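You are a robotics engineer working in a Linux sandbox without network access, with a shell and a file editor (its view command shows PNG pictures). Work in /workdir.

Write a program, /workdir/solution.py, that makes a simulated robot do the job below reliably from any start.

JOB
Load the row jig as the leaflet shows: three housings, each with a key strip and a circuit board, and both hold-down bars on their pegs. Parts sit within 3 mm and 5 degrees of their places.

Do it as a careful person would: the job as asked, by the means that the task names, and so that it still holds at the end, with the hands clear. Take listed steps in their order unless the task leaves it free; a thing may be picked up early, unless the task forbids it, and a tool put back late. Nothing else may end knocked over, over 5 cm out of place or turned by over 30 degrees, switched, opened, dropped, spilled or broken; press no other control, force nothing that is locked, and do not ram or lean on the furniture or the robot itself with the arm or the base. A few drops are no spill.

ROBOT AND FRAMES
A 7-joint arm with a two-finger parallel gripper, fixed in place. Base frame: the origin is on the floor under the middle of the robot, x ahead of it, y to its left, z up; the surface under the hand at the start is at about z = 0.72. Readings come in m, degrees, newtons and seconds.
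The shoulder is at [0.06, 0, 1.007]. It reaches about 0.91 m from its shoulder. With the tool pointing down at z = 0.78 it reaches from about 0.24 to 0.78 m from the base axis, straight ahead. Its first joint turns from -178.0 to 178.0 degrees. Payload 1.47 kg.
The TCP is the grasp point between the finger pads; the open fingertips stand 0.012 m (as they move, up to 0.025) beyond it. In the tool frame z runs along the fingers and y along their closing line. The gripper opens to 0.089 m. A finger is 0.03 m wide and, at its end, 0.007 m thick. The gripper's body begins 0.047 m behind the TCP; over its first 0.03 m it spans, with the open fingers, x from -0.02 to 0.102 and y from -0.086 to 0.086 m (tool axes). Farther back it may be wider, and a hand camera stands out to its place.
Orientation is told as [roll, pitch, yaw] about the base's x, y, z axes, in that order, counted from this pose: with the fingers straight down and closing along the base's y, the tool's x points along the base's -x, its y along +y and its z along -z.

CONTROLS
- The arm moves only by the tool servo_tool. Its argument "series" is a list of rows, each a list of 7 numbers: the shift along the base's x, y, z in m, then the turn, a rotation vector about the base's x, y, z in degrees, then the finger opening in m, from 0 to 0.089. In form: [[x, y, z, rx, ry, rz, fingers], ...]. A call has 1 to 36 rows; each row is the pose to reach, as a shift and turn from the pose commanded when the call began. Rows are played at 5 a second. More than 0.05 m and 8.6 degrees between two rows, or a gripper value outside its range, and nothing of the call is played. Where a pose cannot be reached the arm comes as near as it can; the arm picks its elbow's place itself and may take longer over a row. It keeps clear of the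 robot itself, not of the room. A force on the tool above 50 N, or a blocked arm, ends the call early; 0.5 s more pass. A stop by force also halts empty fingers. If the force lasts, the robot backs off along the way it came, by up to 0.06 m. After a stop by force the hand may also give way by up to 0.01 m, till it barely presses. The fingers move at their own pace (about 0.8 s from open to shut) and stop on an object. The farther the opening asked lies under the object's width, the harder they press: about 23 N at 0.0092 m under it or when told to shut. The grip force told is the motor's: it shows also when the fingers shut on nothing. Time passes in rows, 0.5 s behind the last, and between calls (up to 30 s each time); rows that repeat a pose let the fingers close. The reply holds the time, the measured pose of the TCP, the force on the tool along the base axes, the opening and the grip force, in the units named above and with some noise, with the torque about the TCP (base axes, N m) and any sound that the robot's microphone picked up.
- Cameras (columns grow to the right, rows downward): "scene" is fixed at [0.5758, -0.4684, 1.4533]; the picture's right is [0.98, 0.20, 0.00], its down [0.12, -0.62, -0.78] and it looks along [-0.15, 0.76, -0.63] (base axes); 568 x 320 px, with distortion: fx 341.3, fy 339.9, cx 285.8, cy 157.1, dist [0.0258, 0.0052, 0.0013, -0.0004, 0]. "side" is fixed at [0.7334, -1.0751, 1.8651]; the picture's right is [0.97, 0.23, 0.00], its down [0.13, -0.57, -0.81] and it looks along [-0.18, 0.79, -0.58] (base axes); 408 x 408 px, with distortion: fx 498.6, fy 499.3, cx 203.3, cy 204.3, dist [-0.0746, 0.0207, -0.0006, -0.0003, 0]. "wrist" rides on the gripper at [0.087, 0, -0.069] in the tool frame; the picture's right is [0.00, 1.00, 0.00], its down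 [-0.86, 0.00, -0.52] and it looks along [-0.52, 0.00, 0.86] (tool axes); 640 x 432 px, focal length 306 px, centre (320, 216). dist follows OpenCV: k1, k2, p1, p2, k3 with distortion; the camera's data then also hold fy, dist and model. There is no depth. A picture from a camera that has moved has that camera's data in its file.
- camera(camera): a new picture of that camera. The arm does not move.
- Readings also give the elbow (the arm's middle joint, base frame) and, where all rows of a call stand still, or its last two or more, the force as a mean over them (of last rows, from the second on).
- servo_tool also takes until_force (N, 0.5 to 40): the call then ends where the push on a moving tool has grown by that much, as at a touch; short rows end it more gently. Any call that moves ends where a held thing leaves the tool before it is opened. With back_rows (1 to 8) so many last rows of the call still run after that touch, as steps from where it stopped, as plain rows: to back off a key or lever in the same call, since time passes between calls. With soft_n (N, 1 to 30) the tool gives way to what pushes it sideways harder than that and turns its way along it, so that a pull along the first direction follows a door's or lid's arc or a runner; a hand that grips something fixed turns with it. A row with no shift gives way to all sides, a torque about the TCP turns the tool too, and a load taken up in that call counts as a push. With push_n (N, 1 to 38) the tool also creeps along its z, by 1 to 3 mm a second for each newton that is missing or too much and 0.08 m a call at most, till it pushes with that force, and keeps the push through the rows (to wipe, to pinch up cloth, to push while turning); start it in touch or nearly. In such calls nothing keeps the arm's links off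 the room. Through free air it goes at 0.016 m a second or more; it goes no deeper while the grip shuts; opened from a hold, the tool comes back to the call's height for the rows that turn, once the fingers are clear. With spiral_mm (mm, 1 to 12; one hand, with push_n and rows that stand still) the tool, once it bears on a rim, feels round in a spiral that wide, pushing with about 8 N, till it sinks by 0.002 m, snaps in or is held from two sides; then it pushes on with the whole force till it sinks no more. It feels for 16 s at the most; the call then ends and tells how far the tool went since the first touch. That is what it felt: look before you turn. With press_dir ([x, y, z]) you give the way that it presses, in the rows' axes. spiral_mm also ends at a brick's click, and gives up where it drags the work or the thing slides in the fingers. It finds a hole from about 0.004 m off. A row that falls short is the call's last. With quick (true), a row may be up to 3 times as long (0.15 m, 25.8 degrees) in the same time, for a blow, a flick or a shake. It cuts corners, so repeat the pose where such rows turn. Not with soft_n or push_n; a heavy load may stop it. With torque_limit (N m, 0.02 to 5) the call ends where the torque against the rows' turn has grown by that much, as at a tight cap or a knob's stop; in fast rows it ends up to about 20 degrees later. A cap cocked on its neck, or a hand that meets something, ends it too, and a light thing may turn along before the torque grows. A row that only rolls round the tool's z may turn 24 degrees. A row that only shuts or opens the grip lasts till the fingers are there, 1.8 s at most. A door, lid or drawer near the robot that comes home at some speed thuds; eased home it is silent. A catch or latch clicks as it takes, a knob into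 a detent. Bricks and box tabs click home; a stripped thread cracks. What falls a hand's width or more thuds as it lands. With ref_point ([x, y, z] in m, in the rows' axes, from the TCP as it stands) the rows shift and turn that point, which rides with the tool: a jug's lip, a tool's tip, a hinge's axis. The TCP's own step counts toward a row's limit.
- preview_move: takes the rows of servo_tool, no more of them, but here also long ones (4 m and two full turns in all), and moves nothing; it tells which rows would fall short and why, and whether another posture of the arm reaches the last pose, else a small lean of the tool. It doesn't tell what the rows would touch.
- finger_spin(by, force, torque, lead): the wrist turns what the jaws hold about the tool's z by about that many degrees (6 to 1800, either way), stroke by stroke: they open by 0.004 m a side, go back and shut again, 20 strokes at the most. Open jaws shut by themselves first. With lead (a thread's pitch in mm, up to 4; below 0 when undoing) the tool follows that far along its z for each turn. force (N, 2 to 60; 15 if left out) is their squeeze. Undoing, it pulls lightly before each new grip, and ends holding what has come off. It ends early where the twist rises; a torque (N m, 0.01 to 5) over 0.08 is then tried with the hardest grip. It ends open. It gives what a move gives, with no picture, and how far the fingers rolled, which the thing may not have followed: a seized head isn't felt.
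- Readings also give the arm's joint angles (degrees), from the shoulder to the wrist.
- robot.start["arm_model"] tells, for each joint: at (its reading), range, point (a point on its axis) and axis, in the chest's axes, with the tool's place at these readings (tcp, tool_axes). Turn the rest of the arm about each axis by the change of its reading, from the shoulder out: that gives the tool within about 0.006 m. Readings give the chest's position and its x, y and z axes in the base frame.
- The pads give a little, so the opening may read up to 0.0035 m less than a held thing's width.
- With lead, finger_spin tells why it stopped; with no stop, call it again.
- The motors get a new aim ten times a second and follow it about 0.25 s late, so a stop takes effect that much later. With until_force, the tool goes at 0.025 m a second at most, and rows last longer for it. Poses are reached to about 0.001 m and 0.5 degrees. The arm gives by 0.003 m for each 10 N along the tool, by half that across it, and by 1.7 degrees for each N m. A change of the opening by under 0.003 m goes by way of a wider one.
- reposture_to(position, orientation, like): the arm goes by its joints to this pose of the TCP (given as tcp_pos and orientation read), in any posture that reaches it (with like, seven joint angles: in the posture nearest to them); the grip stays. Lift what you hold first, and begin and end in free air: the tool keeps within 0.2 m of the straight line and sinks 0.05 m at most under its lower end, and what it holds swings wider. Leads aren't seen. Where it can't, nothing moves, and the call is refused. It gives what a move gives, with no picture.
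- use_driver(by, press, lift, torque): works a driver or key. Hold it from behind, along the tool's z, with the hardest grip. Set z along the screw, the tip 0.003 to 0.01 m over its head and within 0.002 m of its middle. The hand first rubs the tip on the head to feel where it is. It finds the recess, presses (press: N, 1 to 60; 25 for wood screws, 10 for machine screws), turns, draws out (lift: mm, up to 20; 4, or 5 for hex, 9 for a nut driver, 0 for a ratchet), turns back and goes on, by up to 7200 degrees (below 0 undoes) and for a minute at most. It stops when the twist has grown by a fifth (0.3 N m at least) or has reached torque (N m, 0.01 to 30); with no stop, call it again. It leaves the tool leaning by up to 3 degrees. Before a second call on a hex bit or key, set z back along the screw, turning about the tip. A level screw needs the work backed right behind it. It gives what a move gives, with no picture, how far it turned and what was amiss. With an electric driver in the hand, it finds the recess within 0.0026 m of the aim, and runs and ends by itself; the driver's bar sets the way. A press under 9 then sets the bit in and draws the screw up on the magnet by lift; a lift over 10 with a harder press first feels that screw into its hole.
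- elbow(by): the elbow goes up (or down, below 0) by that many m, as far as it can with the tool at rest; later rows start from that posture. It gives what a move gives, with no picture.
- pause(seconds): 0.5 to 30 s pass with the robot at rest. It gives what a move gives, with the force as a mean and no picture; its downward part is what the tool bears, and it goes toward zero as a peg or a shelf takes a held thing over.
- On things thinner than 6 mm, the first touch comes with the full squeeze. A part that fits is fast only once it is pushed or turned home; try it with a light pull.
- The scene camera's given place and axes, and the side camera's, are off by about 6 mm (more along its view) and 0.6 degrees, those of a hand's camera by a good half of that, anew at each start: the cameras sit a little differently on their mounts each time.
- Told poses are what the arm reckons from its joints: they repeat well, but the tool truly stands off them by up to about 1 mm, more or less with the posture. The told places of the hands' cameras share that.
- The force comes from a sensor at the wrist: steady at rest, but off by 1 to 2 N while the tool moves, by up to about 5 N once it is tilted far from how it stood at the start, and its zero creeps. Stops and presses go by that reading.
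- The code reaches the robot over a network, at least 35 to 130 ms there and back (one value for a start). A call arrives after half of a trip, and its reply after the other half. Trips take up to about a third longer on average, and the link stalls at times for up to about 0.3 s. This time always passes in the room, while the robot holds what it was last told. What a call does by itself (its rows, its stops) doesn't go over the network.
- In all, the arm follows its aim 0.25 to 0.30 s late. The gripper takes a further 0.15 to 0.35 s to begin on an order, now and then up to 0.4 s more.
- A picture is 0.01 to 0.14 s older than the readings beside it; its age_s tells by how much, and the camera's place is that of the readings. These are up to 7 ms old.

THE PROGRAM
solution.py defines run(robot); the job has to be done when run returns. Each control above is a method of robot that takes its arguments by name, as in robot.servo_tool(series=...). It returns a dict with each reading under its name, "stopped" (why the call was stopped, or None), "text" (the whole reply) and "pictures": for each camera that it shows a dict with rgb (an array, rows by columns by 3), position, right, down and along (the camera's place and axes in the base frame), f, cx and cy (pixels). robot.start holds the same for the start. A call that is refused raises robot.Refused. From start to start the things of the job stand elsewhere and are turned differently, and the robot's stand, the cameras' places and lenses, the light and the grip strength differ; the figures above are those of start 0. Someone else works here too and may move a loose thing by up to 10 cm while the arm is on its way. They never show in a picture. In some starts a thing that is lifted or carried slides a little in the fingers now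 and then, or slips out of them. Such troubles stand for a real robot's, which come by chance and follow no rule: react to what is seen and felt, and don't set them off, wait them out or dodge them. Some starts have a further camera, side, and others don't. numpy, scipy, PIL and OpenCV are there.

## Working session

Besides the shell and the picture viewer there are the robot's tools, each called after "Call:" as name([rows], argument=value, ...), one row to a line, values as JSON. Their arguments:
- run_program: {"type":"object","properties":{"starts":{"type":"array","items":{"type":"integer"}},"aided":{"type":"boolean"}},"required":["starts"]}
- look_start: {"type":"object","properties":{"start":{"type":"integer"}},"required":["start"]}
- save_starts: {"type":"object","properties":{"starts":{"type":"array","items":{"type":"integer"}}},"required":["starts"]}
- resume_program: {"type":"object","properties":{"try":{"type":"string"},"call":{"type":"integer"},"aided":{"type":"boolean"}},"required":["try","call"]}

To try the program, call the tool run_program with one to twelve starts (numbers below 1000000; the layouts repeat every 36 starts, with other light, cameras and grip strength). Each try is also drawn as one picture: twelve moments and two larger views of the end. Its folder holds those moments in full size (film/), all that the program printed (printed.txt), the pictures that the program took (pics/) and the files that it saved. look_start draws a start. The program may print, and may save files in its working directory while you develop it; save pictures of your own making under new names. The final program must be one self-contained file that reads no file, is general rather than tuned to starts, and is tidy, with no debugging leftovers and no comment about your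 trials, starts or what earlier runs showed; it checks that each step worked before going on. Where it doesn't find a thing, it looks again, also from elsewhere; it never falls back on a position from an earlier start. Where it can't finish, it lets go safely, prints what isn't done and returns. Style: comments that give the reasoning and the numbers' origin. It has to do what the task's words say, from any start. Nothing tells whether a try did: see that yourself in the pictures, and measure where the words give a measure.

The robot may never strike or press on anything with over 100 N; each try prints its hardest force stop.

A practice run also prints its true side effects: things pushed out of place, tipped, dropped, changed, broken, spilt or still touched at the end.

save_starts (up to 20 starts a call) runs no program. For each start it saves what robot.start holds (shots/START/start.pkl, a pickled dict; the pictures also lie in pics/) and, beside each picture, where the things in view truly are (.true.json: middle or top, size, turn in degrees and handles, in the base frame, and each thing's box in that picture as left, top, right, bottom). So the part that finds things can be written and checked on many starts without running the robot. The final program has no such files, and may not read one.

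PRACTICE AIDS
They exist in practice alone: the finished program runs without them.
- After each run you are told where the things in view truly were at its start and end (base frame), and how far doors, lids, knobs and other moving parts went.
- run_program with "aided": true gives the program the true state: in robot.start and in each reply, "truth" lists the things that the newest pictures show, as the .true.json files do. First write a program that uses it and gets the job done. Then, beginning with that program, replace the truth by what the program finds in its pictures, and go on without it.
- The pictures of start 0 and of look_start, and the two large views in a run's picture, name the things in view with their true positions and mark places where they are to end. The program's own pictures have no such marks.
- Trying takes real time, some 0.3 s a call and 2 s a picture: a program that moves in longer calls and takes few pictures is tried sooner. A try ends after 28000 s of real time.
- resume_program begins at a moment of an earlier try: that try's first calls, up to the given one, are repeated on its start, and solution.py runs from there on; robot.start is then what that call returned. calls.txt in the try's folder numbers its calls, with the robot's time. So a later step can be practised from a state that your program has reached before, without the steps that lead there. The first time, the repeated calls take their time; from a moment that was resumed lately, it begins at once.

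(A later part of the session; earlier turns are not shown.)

```bash
cd /workdir/dev; cat core.py
```

```text
import copy
from collections import namedtuple
from itertools import product

import cv2
import numpy as np
from scipy.spatial.transform import Rotation

MM = 0.001
DEG = np.pi / 180
BENCH = 0.72            # height of the work surface, from the robot's data


# ---------------------------------------------------------------- poses (4 x 4)

def pose(xyz=(0, 0, 0), turn=(0, 0, 0)):
    """A pose from a place and a rotation vector."""
    T = np.eye(4)
    T[:3, :3] = Rotation.from_rotvec(turn).as_matrix()
    T[:3, 3] = xyz
    return T


def flat(x, y, z, yaw=0.0):
    return pose((x, y, z), (0, 0, yaw))


def mm(x, y, z):
    return pose((x * MM, y * MM, z * MM))


inv = np.linalg.inv


def apply(T, points):
    return np.asarray(points, float) @ T[:3, :3].T + T[:3, 3]


def turn_of(T):
    return Rotation.from_matrix(T[:3, :3]).as_rotvec()


def yaw_of(T):
    return np.arctan2(T[1, 0], T[0, 0])


def tilt_of(T):
    return np.arccos(np.clip(T[2, 2], -1, 1))


def wrap(angle):
    return (angle + np.pi) % (2 * np.pi) - np.pi


def apart(A, B):
    """Distance and angle between two poses."""
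    D = inv(A) @ B
    return np.linalg.norm(D[:3, 3]), np.linalg.norm(turn_of(D))


# ---------------------------------------------------------------- the hand

# The tool with its fingers straight down, as the robot counts orientations.
DOWN = pose(turn=(0, np.pi, 0))
# The wrist camera (right, down, along) in the tool frame, as the robot tells it.
MOUNT = np.array([[0, -0.8560, -0.5169, 0.0866],
                  [1, 0, 0, 0],
                  [0, -0.5169, 0.8560, -0.0694],
                  [0, 0, 0, 1]])


def tip_length(opening):
    """How far the fingertips stand beyond the TCP. They swing on 55 mm links,
    which gives the stated 12 mm when open and 25 mm when nearly shut."""
    return np.sqrt(0.055 ** 2 - (opening / 2 - 0.009) ** 2) - 0.030


def finger_boxes(opening):
    """What the fingers and their links hide, in the tool frame, with a margin."""
    w, tip = opening / 2 / MM, tip_length(opening) / MM
    side = [(-17, 17, w - 0.7, w + 8.5, tip - 60, tip + 1), (-17, 17, w, w + 14, tip - 60, tip - 14),
            (-20, 20, w, w + 26, tip - 70, tip - 38), (-20, 20, min(w, 20), 80, -70, tip - 50)]
    other = [(x0, x1, -y1, -y0, z0, z1) for x0, x1, y0, y1, z0, z1 in side]
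    return np.array(side + other) * MM


def hidden(points, eye, boxes):
    """Which points have one of the boxes (x0, x1, y0, y1, z0, z1) between them and the eye."""
    if not len(boxes):
        return np.zeros(len(points), bool)
    ray = (eye - points)[:, None] + 1e-12
    a = (boxes[:, 0::2] - points[:, None]) / ray
    b = (boxes[:, 1::2] - points[:, None]) / ray
    enter, leave = np.minimum(a, b).max(2), np.maximum(a, b).min(2)
    return ((enter < leave) & (leave > 0) & (enter < 1)).any(1)


# ---------------------------------------------------------------- pictures

class View:
    """A picture with its camera's pose. For the wrist camera, `fix` is the error of its mount
    and `gain` undoes its colour cast."""

    def __init__(self, picture, opening=None, fix=np.eye(4), gain=(1, 1, 1)):
        self.rgb = np.float32(np.asarray(picture['rgb']) * gain)
        self.told = np.eye(4)
        axes = np.array([picture['right'], picture['down'], picture['along']]).T
        self.told[:3, :3] = Rotation.from_matrix(axes).as_matrix()
        self.told[:3, 3] = picture['position']
        self.camera = self.told @ fix
        self.focal = np.array([picture['f'], picture.get('fy', picture['f'])])
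        # The told centre counts from the picture's corner, arrays from the first pixel's middle.
        self.centre = np.array([picture['cx'], picture['cy']]) - 0.5
        self.dist = picture.get('dist')
        self.tool = self.told @ inv(MOUNT)
        self.blockers = [] if opening is None else [(self.tool, finger_boxes(opening))]
        self.layers = {}

    def project(self, points, camera=None):
        q = apply(inv(self.camera if camera is None else camera), points)
        xy = q[..., :2] / np.maximum(q[..., 2:], 0.005)
        if self.dist is not None:
            k1, k2, p1, p2, k3 = self.dist
            x, y = xy[..., 0], xy[..., 1]
            r2 = np.minimum(x * x + y * y, 1.5)
            radial = 1 + r2 * (k1 + r2 * (k2 + r2 * k3))
            xy = np.stack([x * radial + 2 * p1 * x * y + p2 * (r2 + 2 * x * x),
                           y * radial + 2 * p2 * x * y + p1 * (r2 + 2 * y * y)], -1)
        return xy * self.focal + self.centre

    def shows(self, points, border=4):
        """Which points lie in the picture and not behind the hand or what it holds."""
        uv = self.project(points)
        size = np.array(self.rgb.shape[1::-1])
        seen = ((uv > border) & (uv < size - 1 - border)).all(1)
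        for frame, boxes in self.blockers:
            back = inv(frame)
            seen[seen] = ~hidden(apply(back, points[seen]), apply(back, self.camera[:3, 3]), boxes)
        return seen

    def layer(self, name):
        """One number per pixel in which a kind of edge stands out."""
        if name not in self.layers:
            r, g, b = np.moveaxis(cv2.GaussianBlur(self.rgb, (0, 0), 0.7), 2, 0)
            total = r + g + b + 40
            self.layers[name] = {
                'light': lambda: 12 * np.sqrt(total / 3),       # the root lifts the black housings
                'green': lambda: 300 * (g - (r + b) / 2) / total,
                'red': lambda: r - (g + b) / 2,
                'blue': lambda: b - r,
                # The strips are bluish without the bench's green; the tint is faint, so it is smoothed.
                'violet': lambda: cv2.GaussianBlur(3 * np.clip(b - g - 1.5 * np.abs(g - r), -5, 20), (0, 0), 1),
            }[name]()
        return self.layers[name]


def sample(image, uv):
    uv = np.asarray(uv, np.float32)
    return cv2.remap(image, uv[..., 0], uv[..., 1], cv2.INTER_LINEAR, borderMode=cv2.BORDER_REPLICATE)


# ---------------------------------------------------------------- edge models

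ROUGH, FINE = 1, 2      # an edge serves to find a thing from afar, to measure it closely, or both


class Shape:
    """A thing as points on its visible edges, and boxes that it fills; given in mm.

    Each edge point knows its outward direction, the layer in which it shows, and whether that
    layer is higher (+1) or lower (-1) inside, or either (0). `skirt` is the height of a wall
    under the edge that looks like the top: seen from outside, the wall's foot is the outline.
    """

    def __init__(self):
        self.rows = []
        self.boxes = np.zeros((0, 6))
        self.colour = None

    def add(self, xy, out, z, layer='light', sign=1, skirt=0, use=ROUGH | FINE):
        for p, n in zip(xy, out):
            self.rows.append(((p[0] * MM, p[1] * MM, z * MM), (n[0], n[1], 0), layer, sign, skirt * MM, use))
        self.points, self.out, self.layer, self.sign, self.skirt, self.use = map(np.array, zip(*self.rows))

    def path(self, corners, z, step=5, **look):
        """Straight edges through corners that are listed counter-clockwise."""
        corners = np.array(corners, float)
        for a, b in zip(corners, corners[1:]):
            length = np.linalg.norm(b - a)
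            count = max(1, round(length / step))
            out = (b - a)[::-1] * (1, -1) / length
            self.add([a + (b - a) * (k + 0.5) / count for k in range(count)], [out] * count, z, **look)

    def rectangle(self, x, y, half_x, half_y, z, **look):
        self.path([(x + i * half_x, y + j * half_y) for i, j in ((-1, -1), (1, -1), (1, 1), (-1, 1), (-1, -1))],
                  z, **look)

    def circle(self, x, y, radius, z, count=10, use=FINE, **look):
        angle = (np.arange(count) + 0.5) * 2 * np.pi / count
        out = np.c_[np.cos(angle), np.sin(angle)]
        self.add((x, y) + radius * out, out, z, use=use, **look)

    def paint(self, xs, ys, z, layer, least):
        """Points on its face, where the layer is at least so high: a third of what the part's colour gives."""
        self.colour = np.array(list(product(xs, ys, [z]))) * MM, layer, least

    def solid(self, x, y, half_x, half_y, z0, z1):
        self.boxes = np.vstack([self.boxes, np.array([x - half_x, x + half_x, y - half_y, y + half_y, z0, z1]) * MM])


def jig_shape():
    """Origin: on the bench under the middle nest; y points away from the label, to the back."""
    s = Shape()
    s.rectangle(0, -0.8, 151.8, 152.8, 10.2, step=10, layer='blue', sign=-1, skirt=10)
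    s.rectangle(0, -144.1, 60, 9, 10.8, step=8, use=FINE)         # the label
    s.solid(0, -0.8, 151, 152, 0, 9.7)
    for side in (-1, 1):
        guides = [(side * 137.8, y + 1.2, 5.2, 32) for y in (-88, 0, 88)]
        guides += [(side * 94, y, 22, half) for y, half in ((-127.5, 4.2), (-44, 8.6), (44, 8.6), (127.5, 4.2))]
        for x, y, half_x, half_y in guides:
            s.rectangle(x, y, half_x, half_y, 24.8, step=10, use=FINE)
            s.solid(x, y, half_x - 0.5, half_y - 0.5, 10, 24.3)
            s.solid(x, y, half_x - 3, half_y - 3, 24, 29)           # its tapered top
        for y in (-143.7, 142.1):
            s.circle(side * 93.5, y, 7, 31.2, sign=0)
            s.solid(side * 93.5, y, 4.5, 4.5, 10, 30)
            s.solid(side * 93.5, y, 2, 2, 30, 55)                   # the peg
    return s


def housing_shape():
    """Origin: under the middle; the row of key holes lies toward +y."""
    s = Shape()
    end = [(122, -34.5), (124, -26), (131, -22), (123, -10), (121, 0), (122, 12), (130, 24), (130, 34.5)]
    s.path(end + [(-x, y) for x, y in end[::-1]] + end[:1], 20, step=10, sign=-1, use=ROUGH)
    for side in (-1, 1):
        s.path([(-115 * side, -32.8 * side), (115 * side, -32.8 * side)], 19.7, step=10, sign=-1, use=FINE)
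        for x, y in ((23.2, 28.3), (23.2, 13.8), (69, 21.8)):       # the bosses that bear the board
            s.circle(side * x, y, 2.55, 14.4)
        s.solid(0, side * 33.6, 125, 0.5, 0, 19)
        s.solid(side * 124, 0, 0.5, 33, 0, 17)
    for x, y in ((-35.7, -12.6), (37.2, -12.6)):
        s.circle(x, y, 2.55, 14.4)
    for x, y, z in ((-109.7, 27.7, 27.3), (-79.8, 27.8, 29.3), (79.1, 25.9, 29.6), (118.2, 26.4, 22.6),
                    (107.4, -16.6, 28.5), (-107.9, -13.6, 30.1), (-56.7, -13.6, 30.4)):      # tall posts
        s.circle(x, y, 2.85, z)
        s.solid(x, y, 1.9, 1.9, 9, z - 0.5)
    s.path([(35, 8.4), (-35, 8.4)], 12.1, use=FINE)                 # the display's frame
    s.solid(0, 0, 120, 32, 0, 3)
    return s


def strip_shape():
    """Origin: level with the tips of the keys, which point down."""
    s = Shape()
    s.rectangle(0, 0, 65.6, 8, 8.7, layer='violet', use=ROUGH)
    for side in (-1, 1):
        for a, b in ((-63, -28), (-18, 18), (28, 63)):              # the edge between the notches
            s.path([(side * a, -side * 8), (side * b, -side * 8)], 8.7, sign=0, skirt=2, use=FINE)
        s.path([(side * 65.6, -side * 6), (side * 65.6, side * 6)], 8.7, step=3, sign=0, skirt=2, use=FINE)
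        for x in (11.4, 33.45, 56.1):                               # the hollows behind the keys
            s.circle(side * x, 0, 6.15, 8.8, count=12, sign=-1)
    s.paint((-45, -22, 0, 22, 45), (-2, 0, 2), 8.7, 'violet', 9)
    s.solid(0, 0, 64, 6.5, 6.5, 8.2)
    s.solid(0, 0, 60, 3, 0, 6.5)
    return s


def board_shape():
    """Origin: in the top face; the wings lie toward +y, the connectors toward +x."""
    s = Shape()
    for line in ([(70, 29.05), (-70, 29.05)], [(-40, -29.05), (44, -29.05)], [(73.5, 11), (73.5, 27)],
                 [(-73.5, 27), (-73.5, 11)], [(-71, 9.1), (-53, 9.1)], [(58, 9.1), (71, 9.1)],
                 [(-48.5, 5), (-48.5, -21)]):
        s.path(line, 0, layer='green')
    s.rectangle(-2.2, -1, 25.2, 5.95, 0.3, layer='green', sign=-1)   # the label
    for side in (-1, 1):
        s.circle(side * 69.15, 20.3, 1.5, 0, count=6, layer='green', sign=-1)
    s.rectangle(49.4, -11.5, 3.5, 6.3, 6.8, layer='red', use=FINE)  # the red connector
    s.paint(range(-40, 41, 10), (-18, 15, 24), 0, 'green', 12)
    s.solid(49.5, -3, 2.7, 14.5, 0.3, 6.2)
    s.solid(0, 0, 47, 28, -1.5, -0.3)
    s.solid(0, 0, 20, 10, -4, -1.5)
    s.solid(0, 19, 72, 9, -1.5, -0.3)
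    return s


def bar_shape():
    """Origin: under the knob; x along the bar."""
    s = Shape()
    for side in (-1, 1):
        for a, b in ((-150, -14), (14, 150)):
            s.path([(side * a, -side * 7.9), (side * b, -side * 7.9)], 10, step=8, layer='red')
        s.path([(side * 151.8, -side * 6), (side * 151.8, side * 6)], 10, step=3, layer='red')
        s.circle(side * 143, 0, 3.4, 10, layer='red', sign=-1)
    s.circle(0, 0, 8.9, 29.8, count=16, sign=0)
    s.paint(range(-135, 136, 10), [0], 10, 'red', 40)
    s.solid(0, 0, 7, 7, 11, 29)
    s.solid(0, 0, 151, 7, 0, 9.5)
    return s


# ---------------------------------------------------------------- finding and measuring

def match_edges(shape, T, view, span, use):
    """Looks across each visible edge point, `span` pixels either way, for the picture's edge.
    Gives the points, their normals in the picture, the edges found and how clear these are."""
    eye = apply(inv(T), view.camera[:3, 3])
    points = shape.points.copy()
    points[:, 2] -= shape.skirt * (((eye - points) * shape.out).sum(1) > 0)
    seen = (shape.use & use > 0) & view.shows(apply(T, points)) & ~hidden(points, eye, shape.boxes)
    points, out, layer, sign = points[seen], shape.out[seen], shape.layer[seen], shape.sign[seen, None]
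    uv = view.project(apply(T, points))
    along = view.project(apply(T, points + np.cross((0, 0, 0.1 * MM), out))) - uv
    along /= np.linalg.norm(along, axis=1, keepdims=True) + 1e-12
    normal = along[:, ::-1] * (1, -1)
    normal *= np.sign(((view.project(apply(T, points + 0.1 * MM * out)) - uv) * normal).sum(1, keepdims=True))
    steps = np.arange(-np.ceil(span) - 1.5, np.ceil(span) + 1.6, 0.5)
    profile = np.zeros((len(points), len(steps)))
    for name in set(layer):
        mine = layer == name
        line = uv[mine, None] + normal[mine, None] * steps[:, None]
        profile[mine] = np.mean([sample(view.layer(name), line + k * along[mine, None]) for k in (-1.2, 0, 1.2)], 0)
    fall = (profile[:, :-4] - profile[:, 4:]) / 2
    fall = np.where(sign == 0, np.abs(fall), fall * sign)
    left, mid, right, steps = fall[:, :-2], fall[:, 1:-1], fall[:, 2:], steps[3:-3]
    # Of several edges a strong and near one wins; the root keeps a far, glaring one from winning.
    merit = np.sqrt(np.maximum(mid, 0)) * ((mid >= left) & (mid > right)) * np.exp(-0.7 * (steps / span) ** 2)
    rows, best = np.arange(len(points)), merit.argmax(1)
    a, b, c = left[rows, best], mid[rows, best], right[rows, best]
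    offset = steps[best] + 0.25 * np.clip((a - c) / np.minimum(a - 2 * b + c, -1e-6), -1, 1)
    # Grain gives slopes of about 1 a pixel; from 4 on an edge counts fully.
    clear = np.clip((b - 1.0) / 3.0, 0, 1) * (merit[rows, best] > 0)
    return points, normal, uv + normal * offset[:, None], clear, sign[:, 0]


# score: the share of the visible edge points that lie on an edge; seen: how many of all are visible
Fit = namedtuple('Fit', 'pose score seen')

# How far a pose may be from its guess (one sigma): shifts along and turns about the thing's own axes.
LYING = np.array([10 * MM, 10 * MM, 0.5 * MM, 0.2 * DEG, 0.2 * DEG, 5 * DEG])
LOOSE = np.array([10 * MM, 10 * MM, 5 * MM, 5 * DEG, 5 * DEG, 5 * DEG])
# The stated error of the hand camera's mount, which is largest along its view.
MOUNT_SLACK = np.array([3 * MM, 3 * MM, 8 * MM, 0.4 * DEG, 0.4 * DEG, 0.4 * DEG])


def fit(shape, guess, views, slack=LYING, spans=((6, ROUGH), (3, ROUGH), (3, FINE), (2, FINE), (1.5, FINE)),
        mount=False):
    """Moves the shape from the guess until its edges lie on those in the pictures, searching in ever
    narrower spans. With `mount` the views' common mounting error is fitted too, and set in them."""
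    slack = np.r_[slack, MOUNT_SLACK] if mount else slack
    slack = np.r_[slack, 0.4]       # blur lets bright things look larger, by a fraction of a pixel
    x = np.zeros(len(slack))        # in sigmas

    def state(x):
        d = x * slack
        return guess @ pose(d[:3], d[3:6]), [v.told @ pose(d[6:9], d[9:12]) if mount else v.camera for v in views]

    def misses(x):
        T, cameras = state(x)
        return np.concatenate([
            ((view.project(apply(T, points), camera) - found) * normal).sum(1) + x[-1] * slack[-1] * sign
            for view, camera, (points, normal, found, _, sign) in zip(views, cameras, matches)])

    for span, use in spans:
        matches = [match_edges(shape, state(x)[0], view, span, use) for view in views]
        clear = np.concatenate([m[3] for m in matches])
        if len(clear) < 10:
            return Fit(guess, 0.0, 0.0)
        miss = misses(x)
        slope = np.array([misses(x + 1e-3 * e) - miss for e in np.eye(len(x))]).T / 1e-3
        step = np.zeros(len(x))
        for scale in span * np.array([1, 0.6, 0.4, 0.3, 0.3]):
            # Neighbouring points err alike, so each counts as if it were good to only a pixel.
            weight = clear / (1 + ((miss + slope @ step) / scale) ** 2) ** 2
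            step = np.linalg.solve(slope.T * weight @ slope + np.eye(len(x)), -slope.T * weight @ miss - x)
        x = x + step
        T, cameras = state(x)
        for view, camera in zip(views, cameras):
            view.camera = camera
    score = np.mean(np.minimum(2 * clear, 1) * (np.abs(misses(x)) < 1))
    return Fit(T, float(score), len(clear) / np.count_nonzero(shape.use & use))


def search(shape, views, frame, half_size, yaws, cell, count):
    """Rough places of a shape that lies level in the plane of `frame`, within `half_size` of its origin.
    The pictures are laid flat at the height of the shape's outline, and the outline is tried at every
    cell and yaw against their edge directions. Gives (score, pose) for the best places."""
    rough = shape.use & ROUGH > 0
    points, out, layers = shape.points[rough], shape.out[rough] * shape.sign[rough, None], shape.layer[rough]
    margin = int(np.linalg.norm(points[:, :2], axis=1).max() / cell) + 2
    nx, ny = (np.array(half_size) / cell).astype(int)
    x, y = np.meshgrid(np.arange(-nx - margin, nx + margin + 1), np.arange(-ny - margin, ny + margin + 1))
    grid = apply(frame, np.stack([x * cell, y * cell, np.full(x.shape, np.median(points[:, 2]))], -1))
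    fields, total = {name: np.zeros((2,) + x.shape, np.float32) for name in set(layers)}, 1e-4
    for view in views:
        coarse = grid[::4, ::4]
        seen = view.shows(coarse.reshape(-1, 3)).reshape(coarse.shape[:2]).astype(np.uint8)
        seen = cv2.erode(np.kron(seen, np.ones((4, 4), np.uint8))[:x.shape[0], :x.shape[1]], np.ones((5, 5)))
        ray = view.camera[:3, 3] - grid
        weight = seen * (ray[..., 2] / np.linalg.norm(ray, axis=2)) ** 4    # steep views distort least
        total = total + weight
        for name, field in fields.items():
            image = cv2.GaussianBlur(sample(view.layer(name), view.project(grid)), (0, 0), 0.8)
            rise = np.array(np.gradient(image)[::-1])
            field -= weight * rise / (np.hypot(*rise) + 4)                  # direction counts, not contrast
    fields = {name: [cv2.GaussianBlur((f / total).astype(np.float32), (0, 0), 0.8) for f in field]
              for name, field in fields.items()}
    best = np.full((2 * ny + 1, 2 * nx + 1), -1e9, np.float32)
    best_yaw = np.zeros(best.shape)
    for yaw in yaws:
        turn = flat(0, 0, 0, yaw)
        score = np.zeros_like(best)
        for (i, j, _), n, name in zip(np.rint(apply(turn, points) / cell).astype(int) + margin, apply(turn, out), layers):
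            for axis in (0, 1):
                score = cv2.scaleAdd(fields[name][axis][j:j + 2 * ny + 1, i:i + 2 * nx + 1], n[axis], score)
        best_yaw[score > best] = yaw
        best = np.maximum(best, score)
    found = []
    for _ in range(count):
        j, i = np.unravel_index(best.argmax(), best.shape)
        T = flat((i - nx) * cell, (j - ny) * cell, 0, best_yaw[j, i])
        found.append((best[j, i] / len(points), frame @ T))
        # Another of the same kind can't have its middle inside this one.
        taken = apply(T, cv2.boxPoints(cv2.minAreaRect(np.float32(points[:, :2]))) @ np.eye(2, 3))
        cv2.fillConvexPoly(best, np.int32(taken[:, :2] / cell + (nx, ny)), -1e9)
    return found


def has_colour(shape, T, views):
    """Other things have straight edges too; this asks whether the face between them is the part's."""
    if shape.colour is None:
        return True
    points, layer, least = shape.colour
    points = apply(T, points)
    values = np.concatenate([sample(v.layer(layer), v.project(points)[None])[0][v.shows(points)] for v in views])
    return len(values) > 0 and np.mean(values > least) > 0.4        # glare may whiten the rest


def masked(views, things):
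    """The views with these (shape, pose) things standing in the way."""
    views = [copy.copy(view) for view in views]
    for view in views:
        view.blockers = view.blockers + [(T, shape.boxes) for shape, T in things]
    return views


NEAR = ((4, FINE), (3, FINE), (2, FINE), (1.5, FINE))
FAR = ((10, ROUGH), (6, ROUGH), (6, FINE), (4, FINE), (3, FINE), (2, FINE), (1.5, FINE))


def refit(shape, guess, views, slack, good, tries):
    """A fit near the guess; while that scores less than `good`, wider ones from scattered guesses."""
    scatter = np.random.default_rng(0).normal(size=(tries, 6)) * slack * np.linspace(0, 0.7, tries)[:, None]
    best = fit(shape, guess, views, slack, NEAR)
    for k, d in enumerate(scatter):
        if best.score >= good:
            break
        start = (best.pose if k % 2 else guess) @ pose(d[:3], d[3:])
        best = max(best, fit(shape, start, views, slack, FAR), key=lambda f: f.score)
    return best


# ---------------------------------------------------------------- room to move

def faces(boxes, step):
    """Points on the two z faces of boxes."""
    points = []
    for x0, x1, y0, y1, z0, z1 in boxes:
        x, y = (np.linspace(a, b, int((b - a) / step) + 2) for a, b in ((x0, x1), (y0, y1)))
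        points.append(np.stack(np.meshgrid(x, y, (z0, z1)), -1).reshape(-1, 3))
    return np.vstack(points)


def finger_points(opening):
    """The fingers' ends and the steps by which they thicken, in the tool frame."""
    w, tip = opening / 2 / MM, tip_length(opening) / MM
    return np.array([(x, side * (w + y), tip - up) for x in np.linspace(-15, 15, 11) for side in (-1, 1)
                     for y, up in ((0, 0), (3.5, 0), (7, 0), (10, 14), (13, 16), (19, 38), (25, 38))]) * MM


# The lower face of the gripper's body and camera, from the robot's data.
BODY = np.array([(x, y, -47) for x in np.linspace(-20, 102, 13) for y in np.linspace(-86, 86, 18)]) * MM


class Relief:
    """How high the known things stand over the bench, on a 1 mm grid round the jig."""

    HALF = np.array([800, 400])

    def __init__(self, jig, things, margin=1):
        self.back = inv(jig)
        self.height = np.zeros(2 * self.HALF + 1, np.float32)
        for shape, T in things:
            points = apply(self.back @ T, faces(shape.boxes, 1.5 * MM))
            np.maximum.at(self.height, self.cells(points), np.float32(points[:, 2]))
        self.height = cv2.dilate(self.height, np.ones((2 * margin + 1,) * 2))

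    def cells(self, points):
        return tuple(np.clip(np.rint(points[:, :2] / MM).astype(int) + self.HALF, 0, 2 * self.HALF).T)

    def depth(self, T, points):
        """By how much a body at T, given by points on it, has to rise to be clear."""
        points = apply(self.back @ T, points)
        return (self.height[self.cells(points)] - points[:, 2]).max()
```

```bash
cd /workdir/dev; cat trace.py pics.py state.py ed.py
```

```text
# ======== dev tracing ========
import builtins, pickle, time as _time
_calls = [0]
_job = [None]
def log(*a):
    with open('log.txt', 'a') as f: f.write('[%d] ' % _calls[0] + ' '.join(map(str, a)) + '\n')
def print(*a):
    log('PRINT', *a)
def show(T):
    return ' '.join('%.1f' % v for v in np.r_[T[:3,3]*1000, Rotation.from_matrix(T[:3,:3]).as_euler('xyz',degrees=True)])
def loc(T):
    j = _job[0].jig
    return '(' + show(T if j is None else inv(j) @ T) + ')'
def wrapm(cls, name, before=None, after=None):
    f = getattr(cls, name)
    def g(self, *a, **k):
        t = _time.process_time()
        if before: before(self, *a, **k)
        r = f(self, *a, **k)
        if after: after(self, r, _time.process_time() - t, *a, **k)
        return r
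    setattr(cls, name, g)
_last = [None]
def _note(self, r, t, reply):
    _last[0] = reply
    if reply['stopped']: log('    STOP', reply['stopped'][:70], 'F', reply['contact_force'], 'g', reply['opening'], 'J', reply['joint angles'])
wrapm(Arm, 'note', after=_note)
class _R:
    def __init__(self, r): self._r = r; self.start = r.start; self.Refused = r.Refused
    def __getattr__(self, n):
        f = getattr(self._r, n)
        def g(**k):
            _calls[0] += 1
            r = f(**k)
            if n == 'elbow': log('    elbow J3', _last[0]['joint angles'][2], '->', r['joint angles'][2], r['stopped'])
            if n == 'camera':
                _pics.append(dict(call=_calls[0], opening=_job[0].arm.opening, truth=r.get('truth')))
            return r
        return g
_pics = []
def _state(self):
    return dict(jig=self.jig, fix=self.arm.fix, gain=self.arm.gain, parts=[(p.kind.name, p.pose, p.seat, p.doubt) for p in self.parts],
                homes=[(k.name, T) for k, T in self.homes], held=self.held, width=self.width, call=_calls[0], npic=len(_pics))
_states = []
wrapm(Arm, 'swing', before=lambda s, T: log('    swing', 'J', s.joints.tolist()))
wrapm(Job, 'find_jig', after=lambda s, r, t: log('jig', r, r and show(s.jig), 'fix', show(s.arm.fix), s.arm.gain.round(2), 'cpu %.1f' % t))
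def _scan0(s, kind, views, centre, half, heights, count):
    _states.append(dict(_state(s), what='scan', kind=kind.name, n=len(views), centre=centre, half=half, heights=heights))
def _scan(s, r, t, kind, views, centre, *a):
    log('  scan', kind.name, 'cpu %.1f' % t, [loc(p.pose) for p in s.parts if p.kind is kind and not p.seat])
wrapm(Job, 'scan', _scan0, _scan)
_refit = refit
_verbose = [False]
def refit(shape, guess, views, slack, good, tries):
    f = _refit(shape, guess, views, slack, good, tries)
    _sc.append(([k.name.split()[-1] for k in KINDS if k.shape is shape][0:1] or ['?'], f))
    if _verbose[0]: log('      fit %.2f seen %.2f' % (f.score, f.seen), loc(f.pose), 'd', show(inv(guess) @ f.pose))
    return f
def _on(*a, **k): _verbose[0] = True
def _off(*a, **k): _verbose[0] = False
for _n in ('recheck', 'pick'): wrapm(Job, _n, _on)
wrapm(Job, 'scan', _off)
wrapm(Job, 'recheck', before=lambda s, p: log('  recheck', p.kind.name, loc(p.pose)))
wrapm(Job, 'inspect', before=_off)
_sc=[]
def _insp(s, r, t, *a):
    log('  inspect', ' '.join('%s%s:%.2f/%.1f' % (k[0][0:2], show(inv(s.jig) @ f.pose).split()[1], f.score, f.seen) for k, f in _sc), 'LOST' * any(p.seat is None and p in s._seated for p in s.parts))
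wrapm(Job, 'inspect', lambda s, *a: (_sc.clear(), setattr(s, '_seated', [p for p in s.parts if p.seat])), _insp)
wrapm(Job, 'sweep', before=lambda s, k, thorough: log('sweep', thorough))
def _fill0(s, seat, near):
    log('FILL', seat.name, 't', _last[0]['time_s']); _states.append(dict(_state(s), what='fill', seat=seat.name))
wrapm(Job, 'fill', _fill0, lambda s, r, t, seat, near: s.part_in(seat.name) and log('DONE', seat.name, show(inv(s.place_of(seat)) @ s.part_in(seat.name).pose)))
def _pick0(s, p, place): _states.append(dict(_state(s), what='pick'))
wrapm(Job, 'pick', _pick0)
wrapm(Job, 'choose_grip', after=lambda s, r, t, p, place: log('  grip', loc(p.pose), tuple(r[0])[:5], show(r[1] @ DOWN), 'short %.1f' % (r[2] * 1000), 'stretch %.3f' % stretch(p.pose @ r[1])))
def _watch0(s, p): _verbose[0] = False; s._h = s.held
def _watch(s, r, t, p): log('    watch', bool(r), loc(p.pose), 'slide', show(inv(s._h) @ s.held), 'g', s.arm.opening, 'J3,7', s.arm.joints[[2, 6]].tolist())
wrapm(Job, 'watch', _watch0, _watch)
wrapm(Job, 'put', after=lambda s, r, t, p, seat: log('  put', r, show(inv(s.place_of(seat)) @ p.pose)))
wrapm(Job, 'lay_aside', before=lambda s, p: log('  LAY ASIDE'))
wrapm(Job, 'rub_home', before=lambda s, p, seat: (_on(), log('  RUB', show(inv(s.place_of(seat)) @ p.pose))))
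_run = run
def run(robot):
    init = Job.__init__
    def i(self, r): init(self, r); _job[0] = self
    Job.__init__ = i
    try:
        _run(_R(robot))
    finally:
        log('end t', _last[0]['time_s'], 'cpu %.0f' % _time.process_time())
        builtins.print([l for l in open('log.txt') if 'PRINT' in l][-1:])
        pickle.dump(dict(states=_states, pics=_pics, end=_state(_job[0])), open('trace.pkl', 'wb'))
# helpers: the views of a traced run
import glob,pickle,sys
sys.path.insert(0,'/workdir/dev')
exec(open('/workdir/dev/core.py').read()+open('/workdir/dev/arm.py').read()+open('/workdir/dev/job.py').read())
import geo
np.set_printoptions(suppress=True,linewidth=200)
def show(T): return np.r_[T[:3,3]*1000, Rotation.from_matrix(T[:3,:3]).as_euler('xyz',degrees=True)].round(1)
class Run:
    def __init__(s,name):
        s.d=glob.glob(f'/workdir/runs/{name}')[0]; s.t=pickle.load(open(s.d+'/trace.pkl','rb'))
        s.files=[f[:-4] for f in sorted(glob.glob(s.d+'/pics/*_wrist.png'),key=lambda f:int(f.split('/')[-1].split('_')[0]))]
        s.files=s.files[len(s.files)-len(s.t['pics']):]
        s.calls=[p['call'] for p in s.t['pics']]; e=s.t['end']; s.J,s.fix,s.gain=e['jig'],e['fix'],e['gain']
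    def index(s,call): return max(i for i,c in enumerate(s.calls) if c<=call)
    def view(s,i): return View(geo.load(s.files[i]),s.t['pics'][i]['opening'],s.fix,s.gain)
    def views(s,call,n=1): i=s.index(call); return [s.view(k) for k in range(i-n+1,i+1)]
def draw(view, items, scale=2, gain=1.0):
    im=np.clip(view.rgb*gain,0,255).astype(np.uint8)[...,::-1]
    im=cv2.resize(im,None,fx=scale,fy=scale,interpolation=cv2.INTER_CUBIC)
    for shape,T in items:
        pts,normal,found,clear,_=match_edges(shape,T,view,1.5,FINE)
        for p,n,f,c in zip(view.project(apply(T,pts)),normal,found,clear):
            ok=c>0.3 and np.linalg.norm(p-f)<1
            q=(p+0.5)*scale-0.5; t=np.array([-n[1],n[0]])*2.5
            cv2.line(im,tuple(np.int32((q-t)*16)),tuple(np.int32((q+t)*16)),(0,255,255) if ok else (255,0,255),1,cv2.LINE_AA,4)
    return im
def crop(view,P,half=110,scale=2.2,gain=1.4,items=()):
    im=draw(view,items,scale,gain); u,v=(view.project(np.array(P)[None])[0]*scale).astype(int); h=int(half*scale)
    im=cv2.copyMakeBorder(im,h,h,h,h,0); u=np.clip(u,0,im.shape[1]-2*h); v=np.clip(v,0,im.shape[0]-2*h)
    return im[v:v+2*h,u:u+2*h].copy()
def sheet(ims,cols,out='/workdir/view/a.png'):
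    ims=list(ims)
    while len(ims)%cols: ims.append(ims[0]*0)
    cv2.imwrite(out,np.vstack([np.hstack(ims[i:i+cols]) for i in range(0,len(ims),cols)]))
if __name__=='__main__':
    # pics.py run:call[:u,v] ...
    ims=[]
    for a in sys.argv[1:]:
        a=a.split(':'); r=Run(a[0]); v=r.views(int(a[1]))[0]
        im=crop(v,apply(r.J,np.array([*map(float,a[2].split(',')),20])*MM)) if len(a)>2 else draw(v,[],0.8,1.25)
        cv2.putText(im,':'.join(a[:2]),(5,15),0,0.5,(0,255,255),1); ims.append(im)
    sheet(ims,min(3,len(ims)))
# usage: state.py run call -> prints a python snippet that rebuilds the job at that call
import sys,pickle,numpy as np
t=pickle.load(open(f'/workdir/runs/{sys.argv[1]}/trace.pkl','rb')); call=int(sys.argv[2])
s=[s for s in t['states']+[t['end']] if s['call']<=call][-1]
L=lambda T:'np.array(%s)'%np.round(T,7).tolist()
print(f'''
# state at call {s['call']} ({s.get('what')})
def restore(robot):
    job = Job(robot); K = {{k.name: k for k in KINDS}}
    job.jig = {L(s['jig'])}; job.arm.fix = {L(s['fix'])}; job.arm.gain = {L(s['gain'])}
    job.homes = [{', '.join('(K[%r], %s)'%(k,L(T)) for k,T in s['homes'])}]
    job.arm.grip = job.arm.opening''')
for k,T,seat,doubt in s['parts']:
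    print(f"    p = Part(K[{k!r}], {L(T)}); p.seat, p.doubt = {seat!r}, {doubt}; job.parts.append(p)")
print('    return job')
class F:
    def __init__(s,name): s.name='/workdir/dev/'+name; s.s=open(s.name).read()
    def rep(s,a,b,n=1):
        assert s.s.count(a)==n,(a,s.s.count(a)); s.s=s.s.replace(a,b)
    def between(s,a,b,new):
        i=s.s.index(a); j=s.s.index(b,i); s.s=s.s[:i]+new+s.s[j:]
    def save(s): open(s.name,'w').write(s.s)
```

```bash
cd /workdir/runs; ls; sed -n 1,80p 029_start51/log.txt | cut -c1-220
```

```text
002_start1
004_start4
005_start11
006_start11
007_start11
008_start11
009_start11
010_start3
010_start4
010_start5
010_start6
010_start7
010_start8
011_start3
011_start6
011_start7
012_start11
013_start11
013_start5
014_start11
015_start11
016_start11
017_start11
018_start3
018_start5
018_start6
018_start8
019_start5
020_start5
021_start5
022_start5
023_start5
024_start5
025_start6
026_start5
027_start3
027_start5
027_start6
027_start8
028_start0
028_start2
028_start29
028_start9
029_start46
029_start48
029_start49
029_start50
029_start51
029_start52
[8] jig True 354.5 325.6 720.3 -0.0 0.0 -45.0 fix -1.2 3.8 -2.5 0.4 -0.1 0.1 [1.07 1.06 1.14] cpu 0.8
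[8] sweep False
[19]     elbow J3 -35.6 -> -22.8 None
[21]   scan housing cpu 5.5 ['(-302.3 232.5 0.8 0.2 0.2 87.2)', '(-328.6 -109.9 -0.4 0.3 -0.1 -172.0)', '(-314.9 -2.1 0.0 0.1 0.2 -2.0)']
[21]   scan key strip cpu 4.0 ['(261.3 82.9 10.8 -4.1 -0.5 177.7)', '(264.7 116.1 11.6 -2.8 -0.1 176.6)', '(268.9 149.4 12.1 -2.4 0.1 177.3)']
[21]   scan circuit board cpu 2.4 ['(255.5 -52.0 17.3 -1.0 -0.7 -1.7)', '(251.9 -129.6 17.4 0.7 -1.0 -3.6)', '(259.8 26.1 16.7 -1.2 -0.0 -3.6)']
[21]   scan hold-down bar cpu 0.8 ['(517.4 20.7 0.9 -0.2 0.1 85.9)', '(378.2 37.8 0.0 -0.3 -0.0 91.0)']
[21] FILL front housing t 37.1
[21]   grip (-314.9 -2.1 0.0 0.1 0.2 -2.0) (0, 0, 3, 0, 69.5) 0.0 0.0 21.6 0.0 -0.0 -0.0 short 0.0 stretch 0.732
[22]     elbow J3 -47.5 -> -39.9 None
[24]       fit 0.79 seen 0.89 (-315.0 -2.0 -0.2 0.1 0.1 -2.0) d -0.1 0.1 -0.2 0.0 -0.0 -0.0
[29]     watch True (-315.6 -1.8 19.6 0.4 0.0 -2.1) slide -0.0 -0.3 -0.3 -0.0 -0.4 0.3 g 0.0696 J3,7 [2.6, -48.5]
[31]     watch True (0.8 -87.5 37.8 -0.5 -0.2 -0.0) slide 0.1 0.0 -0.1 -0.1 -0.2 -0.1 g 0.0696 J3,7 [-7.0, -87.4]
[33]     watch True (0.8 -87.3 32.0 0.3 -0.2 -0.1) slide 0.0 0.0 -0.1 0.1 -0.1 -0.1 g 0.0696 J3,7 [-6.9, -87.8]
[35]     watch True (0.4 -87.6 9.7 0.3 -0.3 -0.2) slide 0.1 0.0 -0.1 0.0 -0.0 0.0 g 0.0696 J3,7 [-6.3, -88.8]
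[35]   put True 0.4 0.4 -0.5 0.3 -0.3 -0.2
[38] FILL front housing t 77.2
[38]   recheck housing (-0.0 -88.0 10.2 0.0 0.0 -0.0)
[42]     elbow J3 -32.5 -> -32.5 None
[46]       fit 0.79 seen 2.71 (0.2 -86.9 10.0 0.4 -0.0 0.0) d 0.2 1.1 -0.2 0.4 -0.0 0.0
[46]   inspect  
[46] DONE front housing 0.2 1.1 -0.2 0.4 -0.0 0.0
[46] FILL middle housing t 85.7
[46]   grip (-328.6 -109.9 -0.4 0.3 -0.1 -172.0) (0, 0, 3, 0, 69.5) 0.0 0.0 21.6 0.0 -0.0 180.0 short 0.0 stretch 0.626
[48]       fit 0.84 seen 0.89 (-328.8 -109.7 -0.2 0.3 0.0 -172.0) d 0.1 -0.2 0.2 -0.0 0.1 -0.0
[53]     watch True (-328.8 -109.4 19.3 0.1 0.1 -172.0) slide 0.6 -0.2 -0.2 -0.1 0.1 -0.0 g 0.0693 J3,7 [1.0, -50.9]
[56]     watch True (1.1 0.2 36.9 -0.9 0.0 -0.2) slide 0.2 -0.3 -2.5 -0.9 0.1 0.0 g 0.0693 J3,7 [-47.5, 74.2]
[59]     watch True (0.0 1.1 32.3 0.2 0.3 -0.2) slide -0.0 -0.0 -0.0 -0.0 -0.0 -0.0 g 0.0693 J3,7 [-47.9, 72.1]
[63]     watch True (0.2 1.0 32.5 -0.1 -0.2 -0.2) slide -0.0 -0.0 0.0 -0.0 0.0 0.0 g 0.0693 J3,7 [-48.2, 72.8]
[68]     watch True (-0.2 0.5 32.2 -0.1 -0.1 -0.2) slide 0.0 0.0 -0.0 -0.0 0.0 -0.0 g 0.0693 J3,7 [-48.1, 72.9]
[70]     watch True (0.5 0.6 10.1 0.1 0.1 -0.2) slide 0.0 -0.0 0.0 0.0 -0.1 0.0 g 0.0693 J3,7 [-43.4, 68.9]
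[70]   put True 0.5 0.6 -0.1 0.1 0.1 -0.2
[73] FILL middle housing t 125.3
[73]   recheck housing (-0.0 -0.0 10.2 0.0 0.0 -0.0)
[75]     elbow J3 -58.1 -> -58.1 None
[78]     elbow J3 -59.2 -> -59.2 None
[81]     elbow J3 -51.3 -> -43.1 None
[83]       fit 0.78 seen 2.71 (0.2 0.5 10.1 0.2 0.0 -0.1) d 0.2 0.5 -0.1 0.2 0.0 -0.1
[83]   inspect  
[83] DONE middle housing 0.2 0.5 -0.1 0.2 0.0 -0.1
[83] FILL back housing t 135.5
[83]   grip (-302.3 232.5 0.8 0.2 0.2 87.2) (-50, 0, 3, 0, 69.5) -53.2 0.0 23.9 0.0 10.0 180.0 short 0.0 stretch 0.907
[84]     elbow J3 -42.1 -> -42.1 None
[86]       fit 0.98 seen 0.75 (-302.1 233.3 0.1 0.2 0.1 87.2) d 0.8 -0.2 -0.8 -0.0 -0.1 -0.1
[91]     watch True (-301.6 233.4 19.1 0.3 -0.2 87.2) slide -0.1 -0.1 -0.5 0.0 -0.3 0.2 g 0.0696 J3,7 [-6.5, 32.9]
[92]     STOP stopped in row 8: the held thing left the tool; the commanded pose is  F [-0.3, 0.9, 0.0] g 0.0581 J [90.0, 30.2, -9.6, 111.5, -2.4, 30.9, 42.1]
[92] PRINT back housing: it slipped out of the fingers
[92] FILL back housing t 150.7
[92]   recheck housing (-301.2 87.4 37.6 0.4 -0.3 87.2)
[99]       fit 0.12 seen 2.54 (-307.6 96.7 21.6 -1.2 -1.3 85.4) d 8.9 6.7 -16.1 -1.6 -1.1 -1.8
[99]   scan housing cpu 2.2 ['(-303.1 198.5 -0.0 0.5 -0.1 86.8)']
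[99]   inspect  
[99]   grip (-303.1 198.5 -0.0 0.5 -0.1 86.8) (-50, 0, 3, 0, 69.5) -50.0 0.0 21.6 0.0 -0.0 180.0 short 0.0 stretch 0.917
[101]       fit 0.97 seen 0.74 (-303.1 198.6 -0.2 0.4 -0.1 86.8) d 0.1 0.0 -0.2 -0.0 0.0 -0.0
[106]     watch True (-302.6 198.6 19.3 0.9 0.0 86.7) slide -0.2 -0.4 -0.3 -0.1 0.0 -0.1 g 0.0693 J3,7 [-2.4, 30.3]
[107]     STOP stopped in row 8: the held thing left the tool; the commanded pose is  F [-0.7, 1.3, -0.5] g 0.0581 J [84.4, 29.0, -3.0, 110.9, 3.6, 39.3, 37.0]
[107] PRINT back housing: it slipped out of the fingers
[107] FILL back housing t 173.2
[107]   recheck housing (-304.0 49.5 37.5 1.1 -0.1 86.9)
[114]       fit 0.05 seen 2.44 (-304.6 48.5 28.1 -2.9 7.8 89.8) d -1.0 0.4 -9.4 -4.0 7.9 2.7
[114]   scan housing cpu 1.8 []
[114]   inspect  
[114] sweep True
[127]     elbow J3 -31.1 -> -31.1 None
[130]     elbow J3 -42.1 -> -27.9 None
[133]     elbow J3 -33.1 -> -33.1 None
[136]     elbow J3 -49.9 -> -8.0 None
[142]   scan housing cpu 39.0 []
[143] PRINT Not in place: back housing, front key strip, middle key strip, back key strip, front circuit board, middle circuit board, back circuit board, left hold-down bar, right hold-down bar.
[143] end t 245.8 cpu 61
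```

```bash
cd /workdir/dev; python3 pics.py 029_start51:86 029_start51:91 029_start51:95 029_start51:101 029_start51:110 029_start51:114; ls ../runs/029_start51/; grep -n -E "^ *(91|92|106|107) " ../runs/029_start51/calls.txt | cut -c1-400
```

```text
calls.txt
film
film.png
log.txt
pics
printed.txt
solution.py
trace.pkl
91:91 148.5 s camera
92:92 150.7 s servo_tool
106:106 170.9 s camera
107:107 173.2 s servo_tool
```

View /workdir/view/a.png

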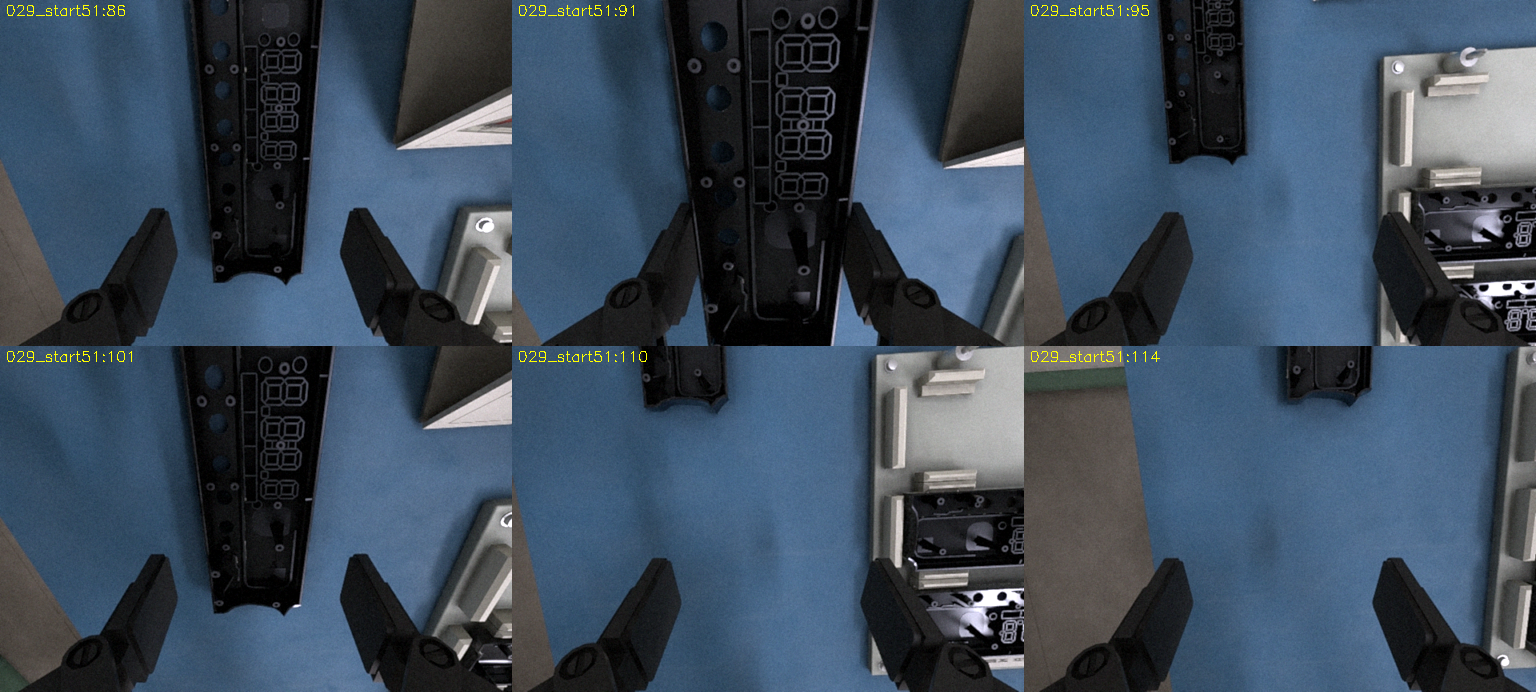

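```bash
cd /workdir/runs; grep -E "grip .*\((-?25|-?50), 0, 3, 0, 69.5\)" 0[12]*/log.txt | cut -c1-170; echo; grep -E "left the tool" 0[12]*/log.txt | cut -c1-110; echo; grep -n -E "LOST" 029_start50/log.txt | head -5 | cut -c1-260
```

```text
027_start3/log.txt:[59]   grip (-116.7 -5.4 24.7 0.9 6.6 3.1) (-25, 0, 3, 0, 69.5) -25.0 0.0 21.6 0.0 -0.0 180.0 short 0.0 stretch 0.649
028_start0/log.txt:[98]   grip (-105.2 87.9 22.8 0.9 6.0 -0.9) (-25, 0, 3, 0, 69.5) -25.0 0.0 21.6 0.0 -0.0 180.0 short 2.1 stretch 0.859
028_start2/log.txt:[81]   grip (-338.6 142.7 0.3 0.4 0.2 -0.3) (50, 0, 3, 0, 69.5) 56.4 -1.5 28.6 5.3 19.9 1.8 short 0.0 stretch 0.955
028_start29/log.txt:[82]   grip (-308.3 207.3 -0.9 0.7 -0.1 73.6) (-50, 0, 3, 0, 69.5) -59.3 -1.4 29.6 -5.8 29.9 177.1 short 0.0 stretch 0.971
028_start29/log.txt:[121]   grip (-304.3 81.6 -0.0 0.5 -0.1 0.7) (50, 0, 3, 0, 69.5) 50.0 0.0 21.6 0.0 -0.0 -0.0 short 0.0 stretch 0.960
028_start9/log.txt:[79]   grip (-334.9 207.1 -0.3 0.8 0.4 85.0) (-50, 0, 3, 0, 69.5) -59.3 0.0 26.6 0.0 30.0 180.0 short 0.0 stretch 0.941
029_start46/log.txt:[76]   grip (-277.7 230.8 0.4 0.3 -0.2 101.3) (-50, 0, 3, 0, 69.5) -53.2 -1.6 26.9 -5.1 10.0 179.1 short 0.0 stretch 0.964
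029_start51/log.txt:[83]   grip (-302.3 232.5 0.8 0.2 0.2 87.2) (-50, 0, 3, 0, 69.5) -53.2 0.0 23.9 0.0 10.0 180.0 short 0.0 stretch 0.907
029_start51/log.txt:[99]   grip (-303.1 198.5 -0.0 0.5 -0.1 86.8) (-50, 0, 3, 0, 69.5) -50.0 0.0 21.6 0.0 -0.0 180.0 short 0.0 stretch 0.917

010_start4/log.txt:hover 116.8 [0.5413, -0.0672, 0.7879] [1.4, -0.1, 90.0] F [0.3, 0.1, -0.2] [-0.02, 0.05, 0.
010_start4/log.txt:lift 134.9 [0.52, -0.3143, 0.7768] [-0.4, 0.1, 91.3] F [0.8, 0.0, 1.3] [0.0, 0.1, 0.0] g 0.
010_start5/log.txt:hover 49.1 [0.4433, 0.3635, 0.8298] [0.1, 0.0, -44.8] F [0.9, 0.2, -1.3] [-0.04, 0.11, 0.0]
010_start5/log.txt:hover 143.0 [0.4816, 0.2616, 0.8295] [0.1, 0.2, -105.4] F [0.0, 1.1, 0.8] [-0.11, 0.02, 0.0
010_start5/log.txt:hover 192.3 [0.5088, 0.1745, 0.8297] [-0.1, -0.2, 134.6] F [-1.3, 2.4, 0.0] [-0.24, -0.14, 
010_start6/log.txt:hover 66.8 [0.4347, 0.2018, 0.8296] [0.2, -0.1, -121.4] F [0.5, -0.4, -0.3] [0.03, 0.04, 0.
010_start6/log.txt:hover 118.8 [0.5412, -0.2154, 0.8304] [-0.1, 0.1, 89.7] F [0.4, 2.0, 0.2] [-0.19, -0.06, 0.
010_start6/log.txt:hover 144.2 [0.4511, -0.0705, 0.7914] [-1.8, 0.5, 89.9] F [-0.1, 0.3, -0.2] [-0.04, -0.02, 
010_start8/log.txt:lift 199.4 [0.5875, 0.0496, 0.8153] [0.1, 0.0, 137.6] F [0.0, -0.1, 0.5] [0.02, 0.0, 0.01] 
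011_start3/log.txt:hover 68.6 [0.39, 0.3603, 0.7878] [-0.5, 0.2, -45.1] F [-0.2, 0.0, 0.0] [0.01, -0.03, 0.01]
011_start3/log.txt:hover 163.8 [0.4529, 0.4231, 0.8232] [-0.5, 0.5, 135.2] F [0.0, -0.4, -2.0] [0.01, -0.01, 0
018_start6/log.txt:[78]     STOP stopped in row 11: the held thing left the tool; the commanded pose is F [-0.
027_start3/log.txt:[52]     STOP stopped in row 12: the held thing left the tool; the commanded pose is F [2.1
027_start6/log.txt:[43]     STOP stopped in row 1: the held thing left the tool; the commanded pose is  F [0.0
027_start8/log.txt:[84]     STOP stopped in row 22: the held thing left the tool; the commanded pose is F [-0.
028_start0/log.txt:[91]     STOP stopped in row 16: the held thing left the tool; the commanded pose is F [0.2
028_start2/log.txt:[49]     STOP stopped in row 5: the held thing left the tool; the commanded pose is  F [0.1
028_start2/log.txt:[237]     STOP stopped in row 8: the held thing left the tool; the commanded pose is  F [-1
029_start46/log.txt:[321]     STOP stopped in row 5: the held thing left the tool; the commanded pose is  F [0
029_start49/log.txt:[133]     STOP stopped in row 12: the held thing left the tool; the commanded pose is F [-
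029_start49/log.txt:[414]     STOP stopped in row 4: the held thing left the tool; the commanded pose is  F [-
029_start51/log.txt:[92]     STOP stopped in row 8: the held thing left the tool; the commanded pose is  F [-0
029_start51/log.txt:[107]     STOP stopped in row 8: the held thing left the tool; the commanded pose is  F [-

156:[366]   inspect ho-87.7:0.74/1.5 ho0.8:0.69/1.6 ho89.9:0.74/1.4 bo-86.3:0.83/2.8 bo2.3:0.80/3.0 LOST
162:[378]   inspect ho-87.7:0.74/1.5 ho0.7:0.71/1.6 ho89.8:0.72/1.4 bo-86.4:0.84/2.8 bo2.3:0.79/3.0 LOST
168:[390]   inspect ho-87.8:0.72/1.5 ho0.8:0.70/1.6 ho89.6:0.64/1.6 bo-86.2:0.84/2.8 bo2.2:0.79/3.0 LOST
174:[402]   inspect ho-87.7:0.75/1.5 ho0.7:0.68/1.6 ho89.7:0.68/1.6 bo-86.2:0.84/2.8 bo2.1:0.79/3.0 LOST
186:[426]   inspect ho-87.8:0.73/1.5 ho0.7:0.71/1.6 ho89.7:0.64/1.6 bo-86.3:0.84/2.8 bo2.2:0.79/3.0 LOST
```

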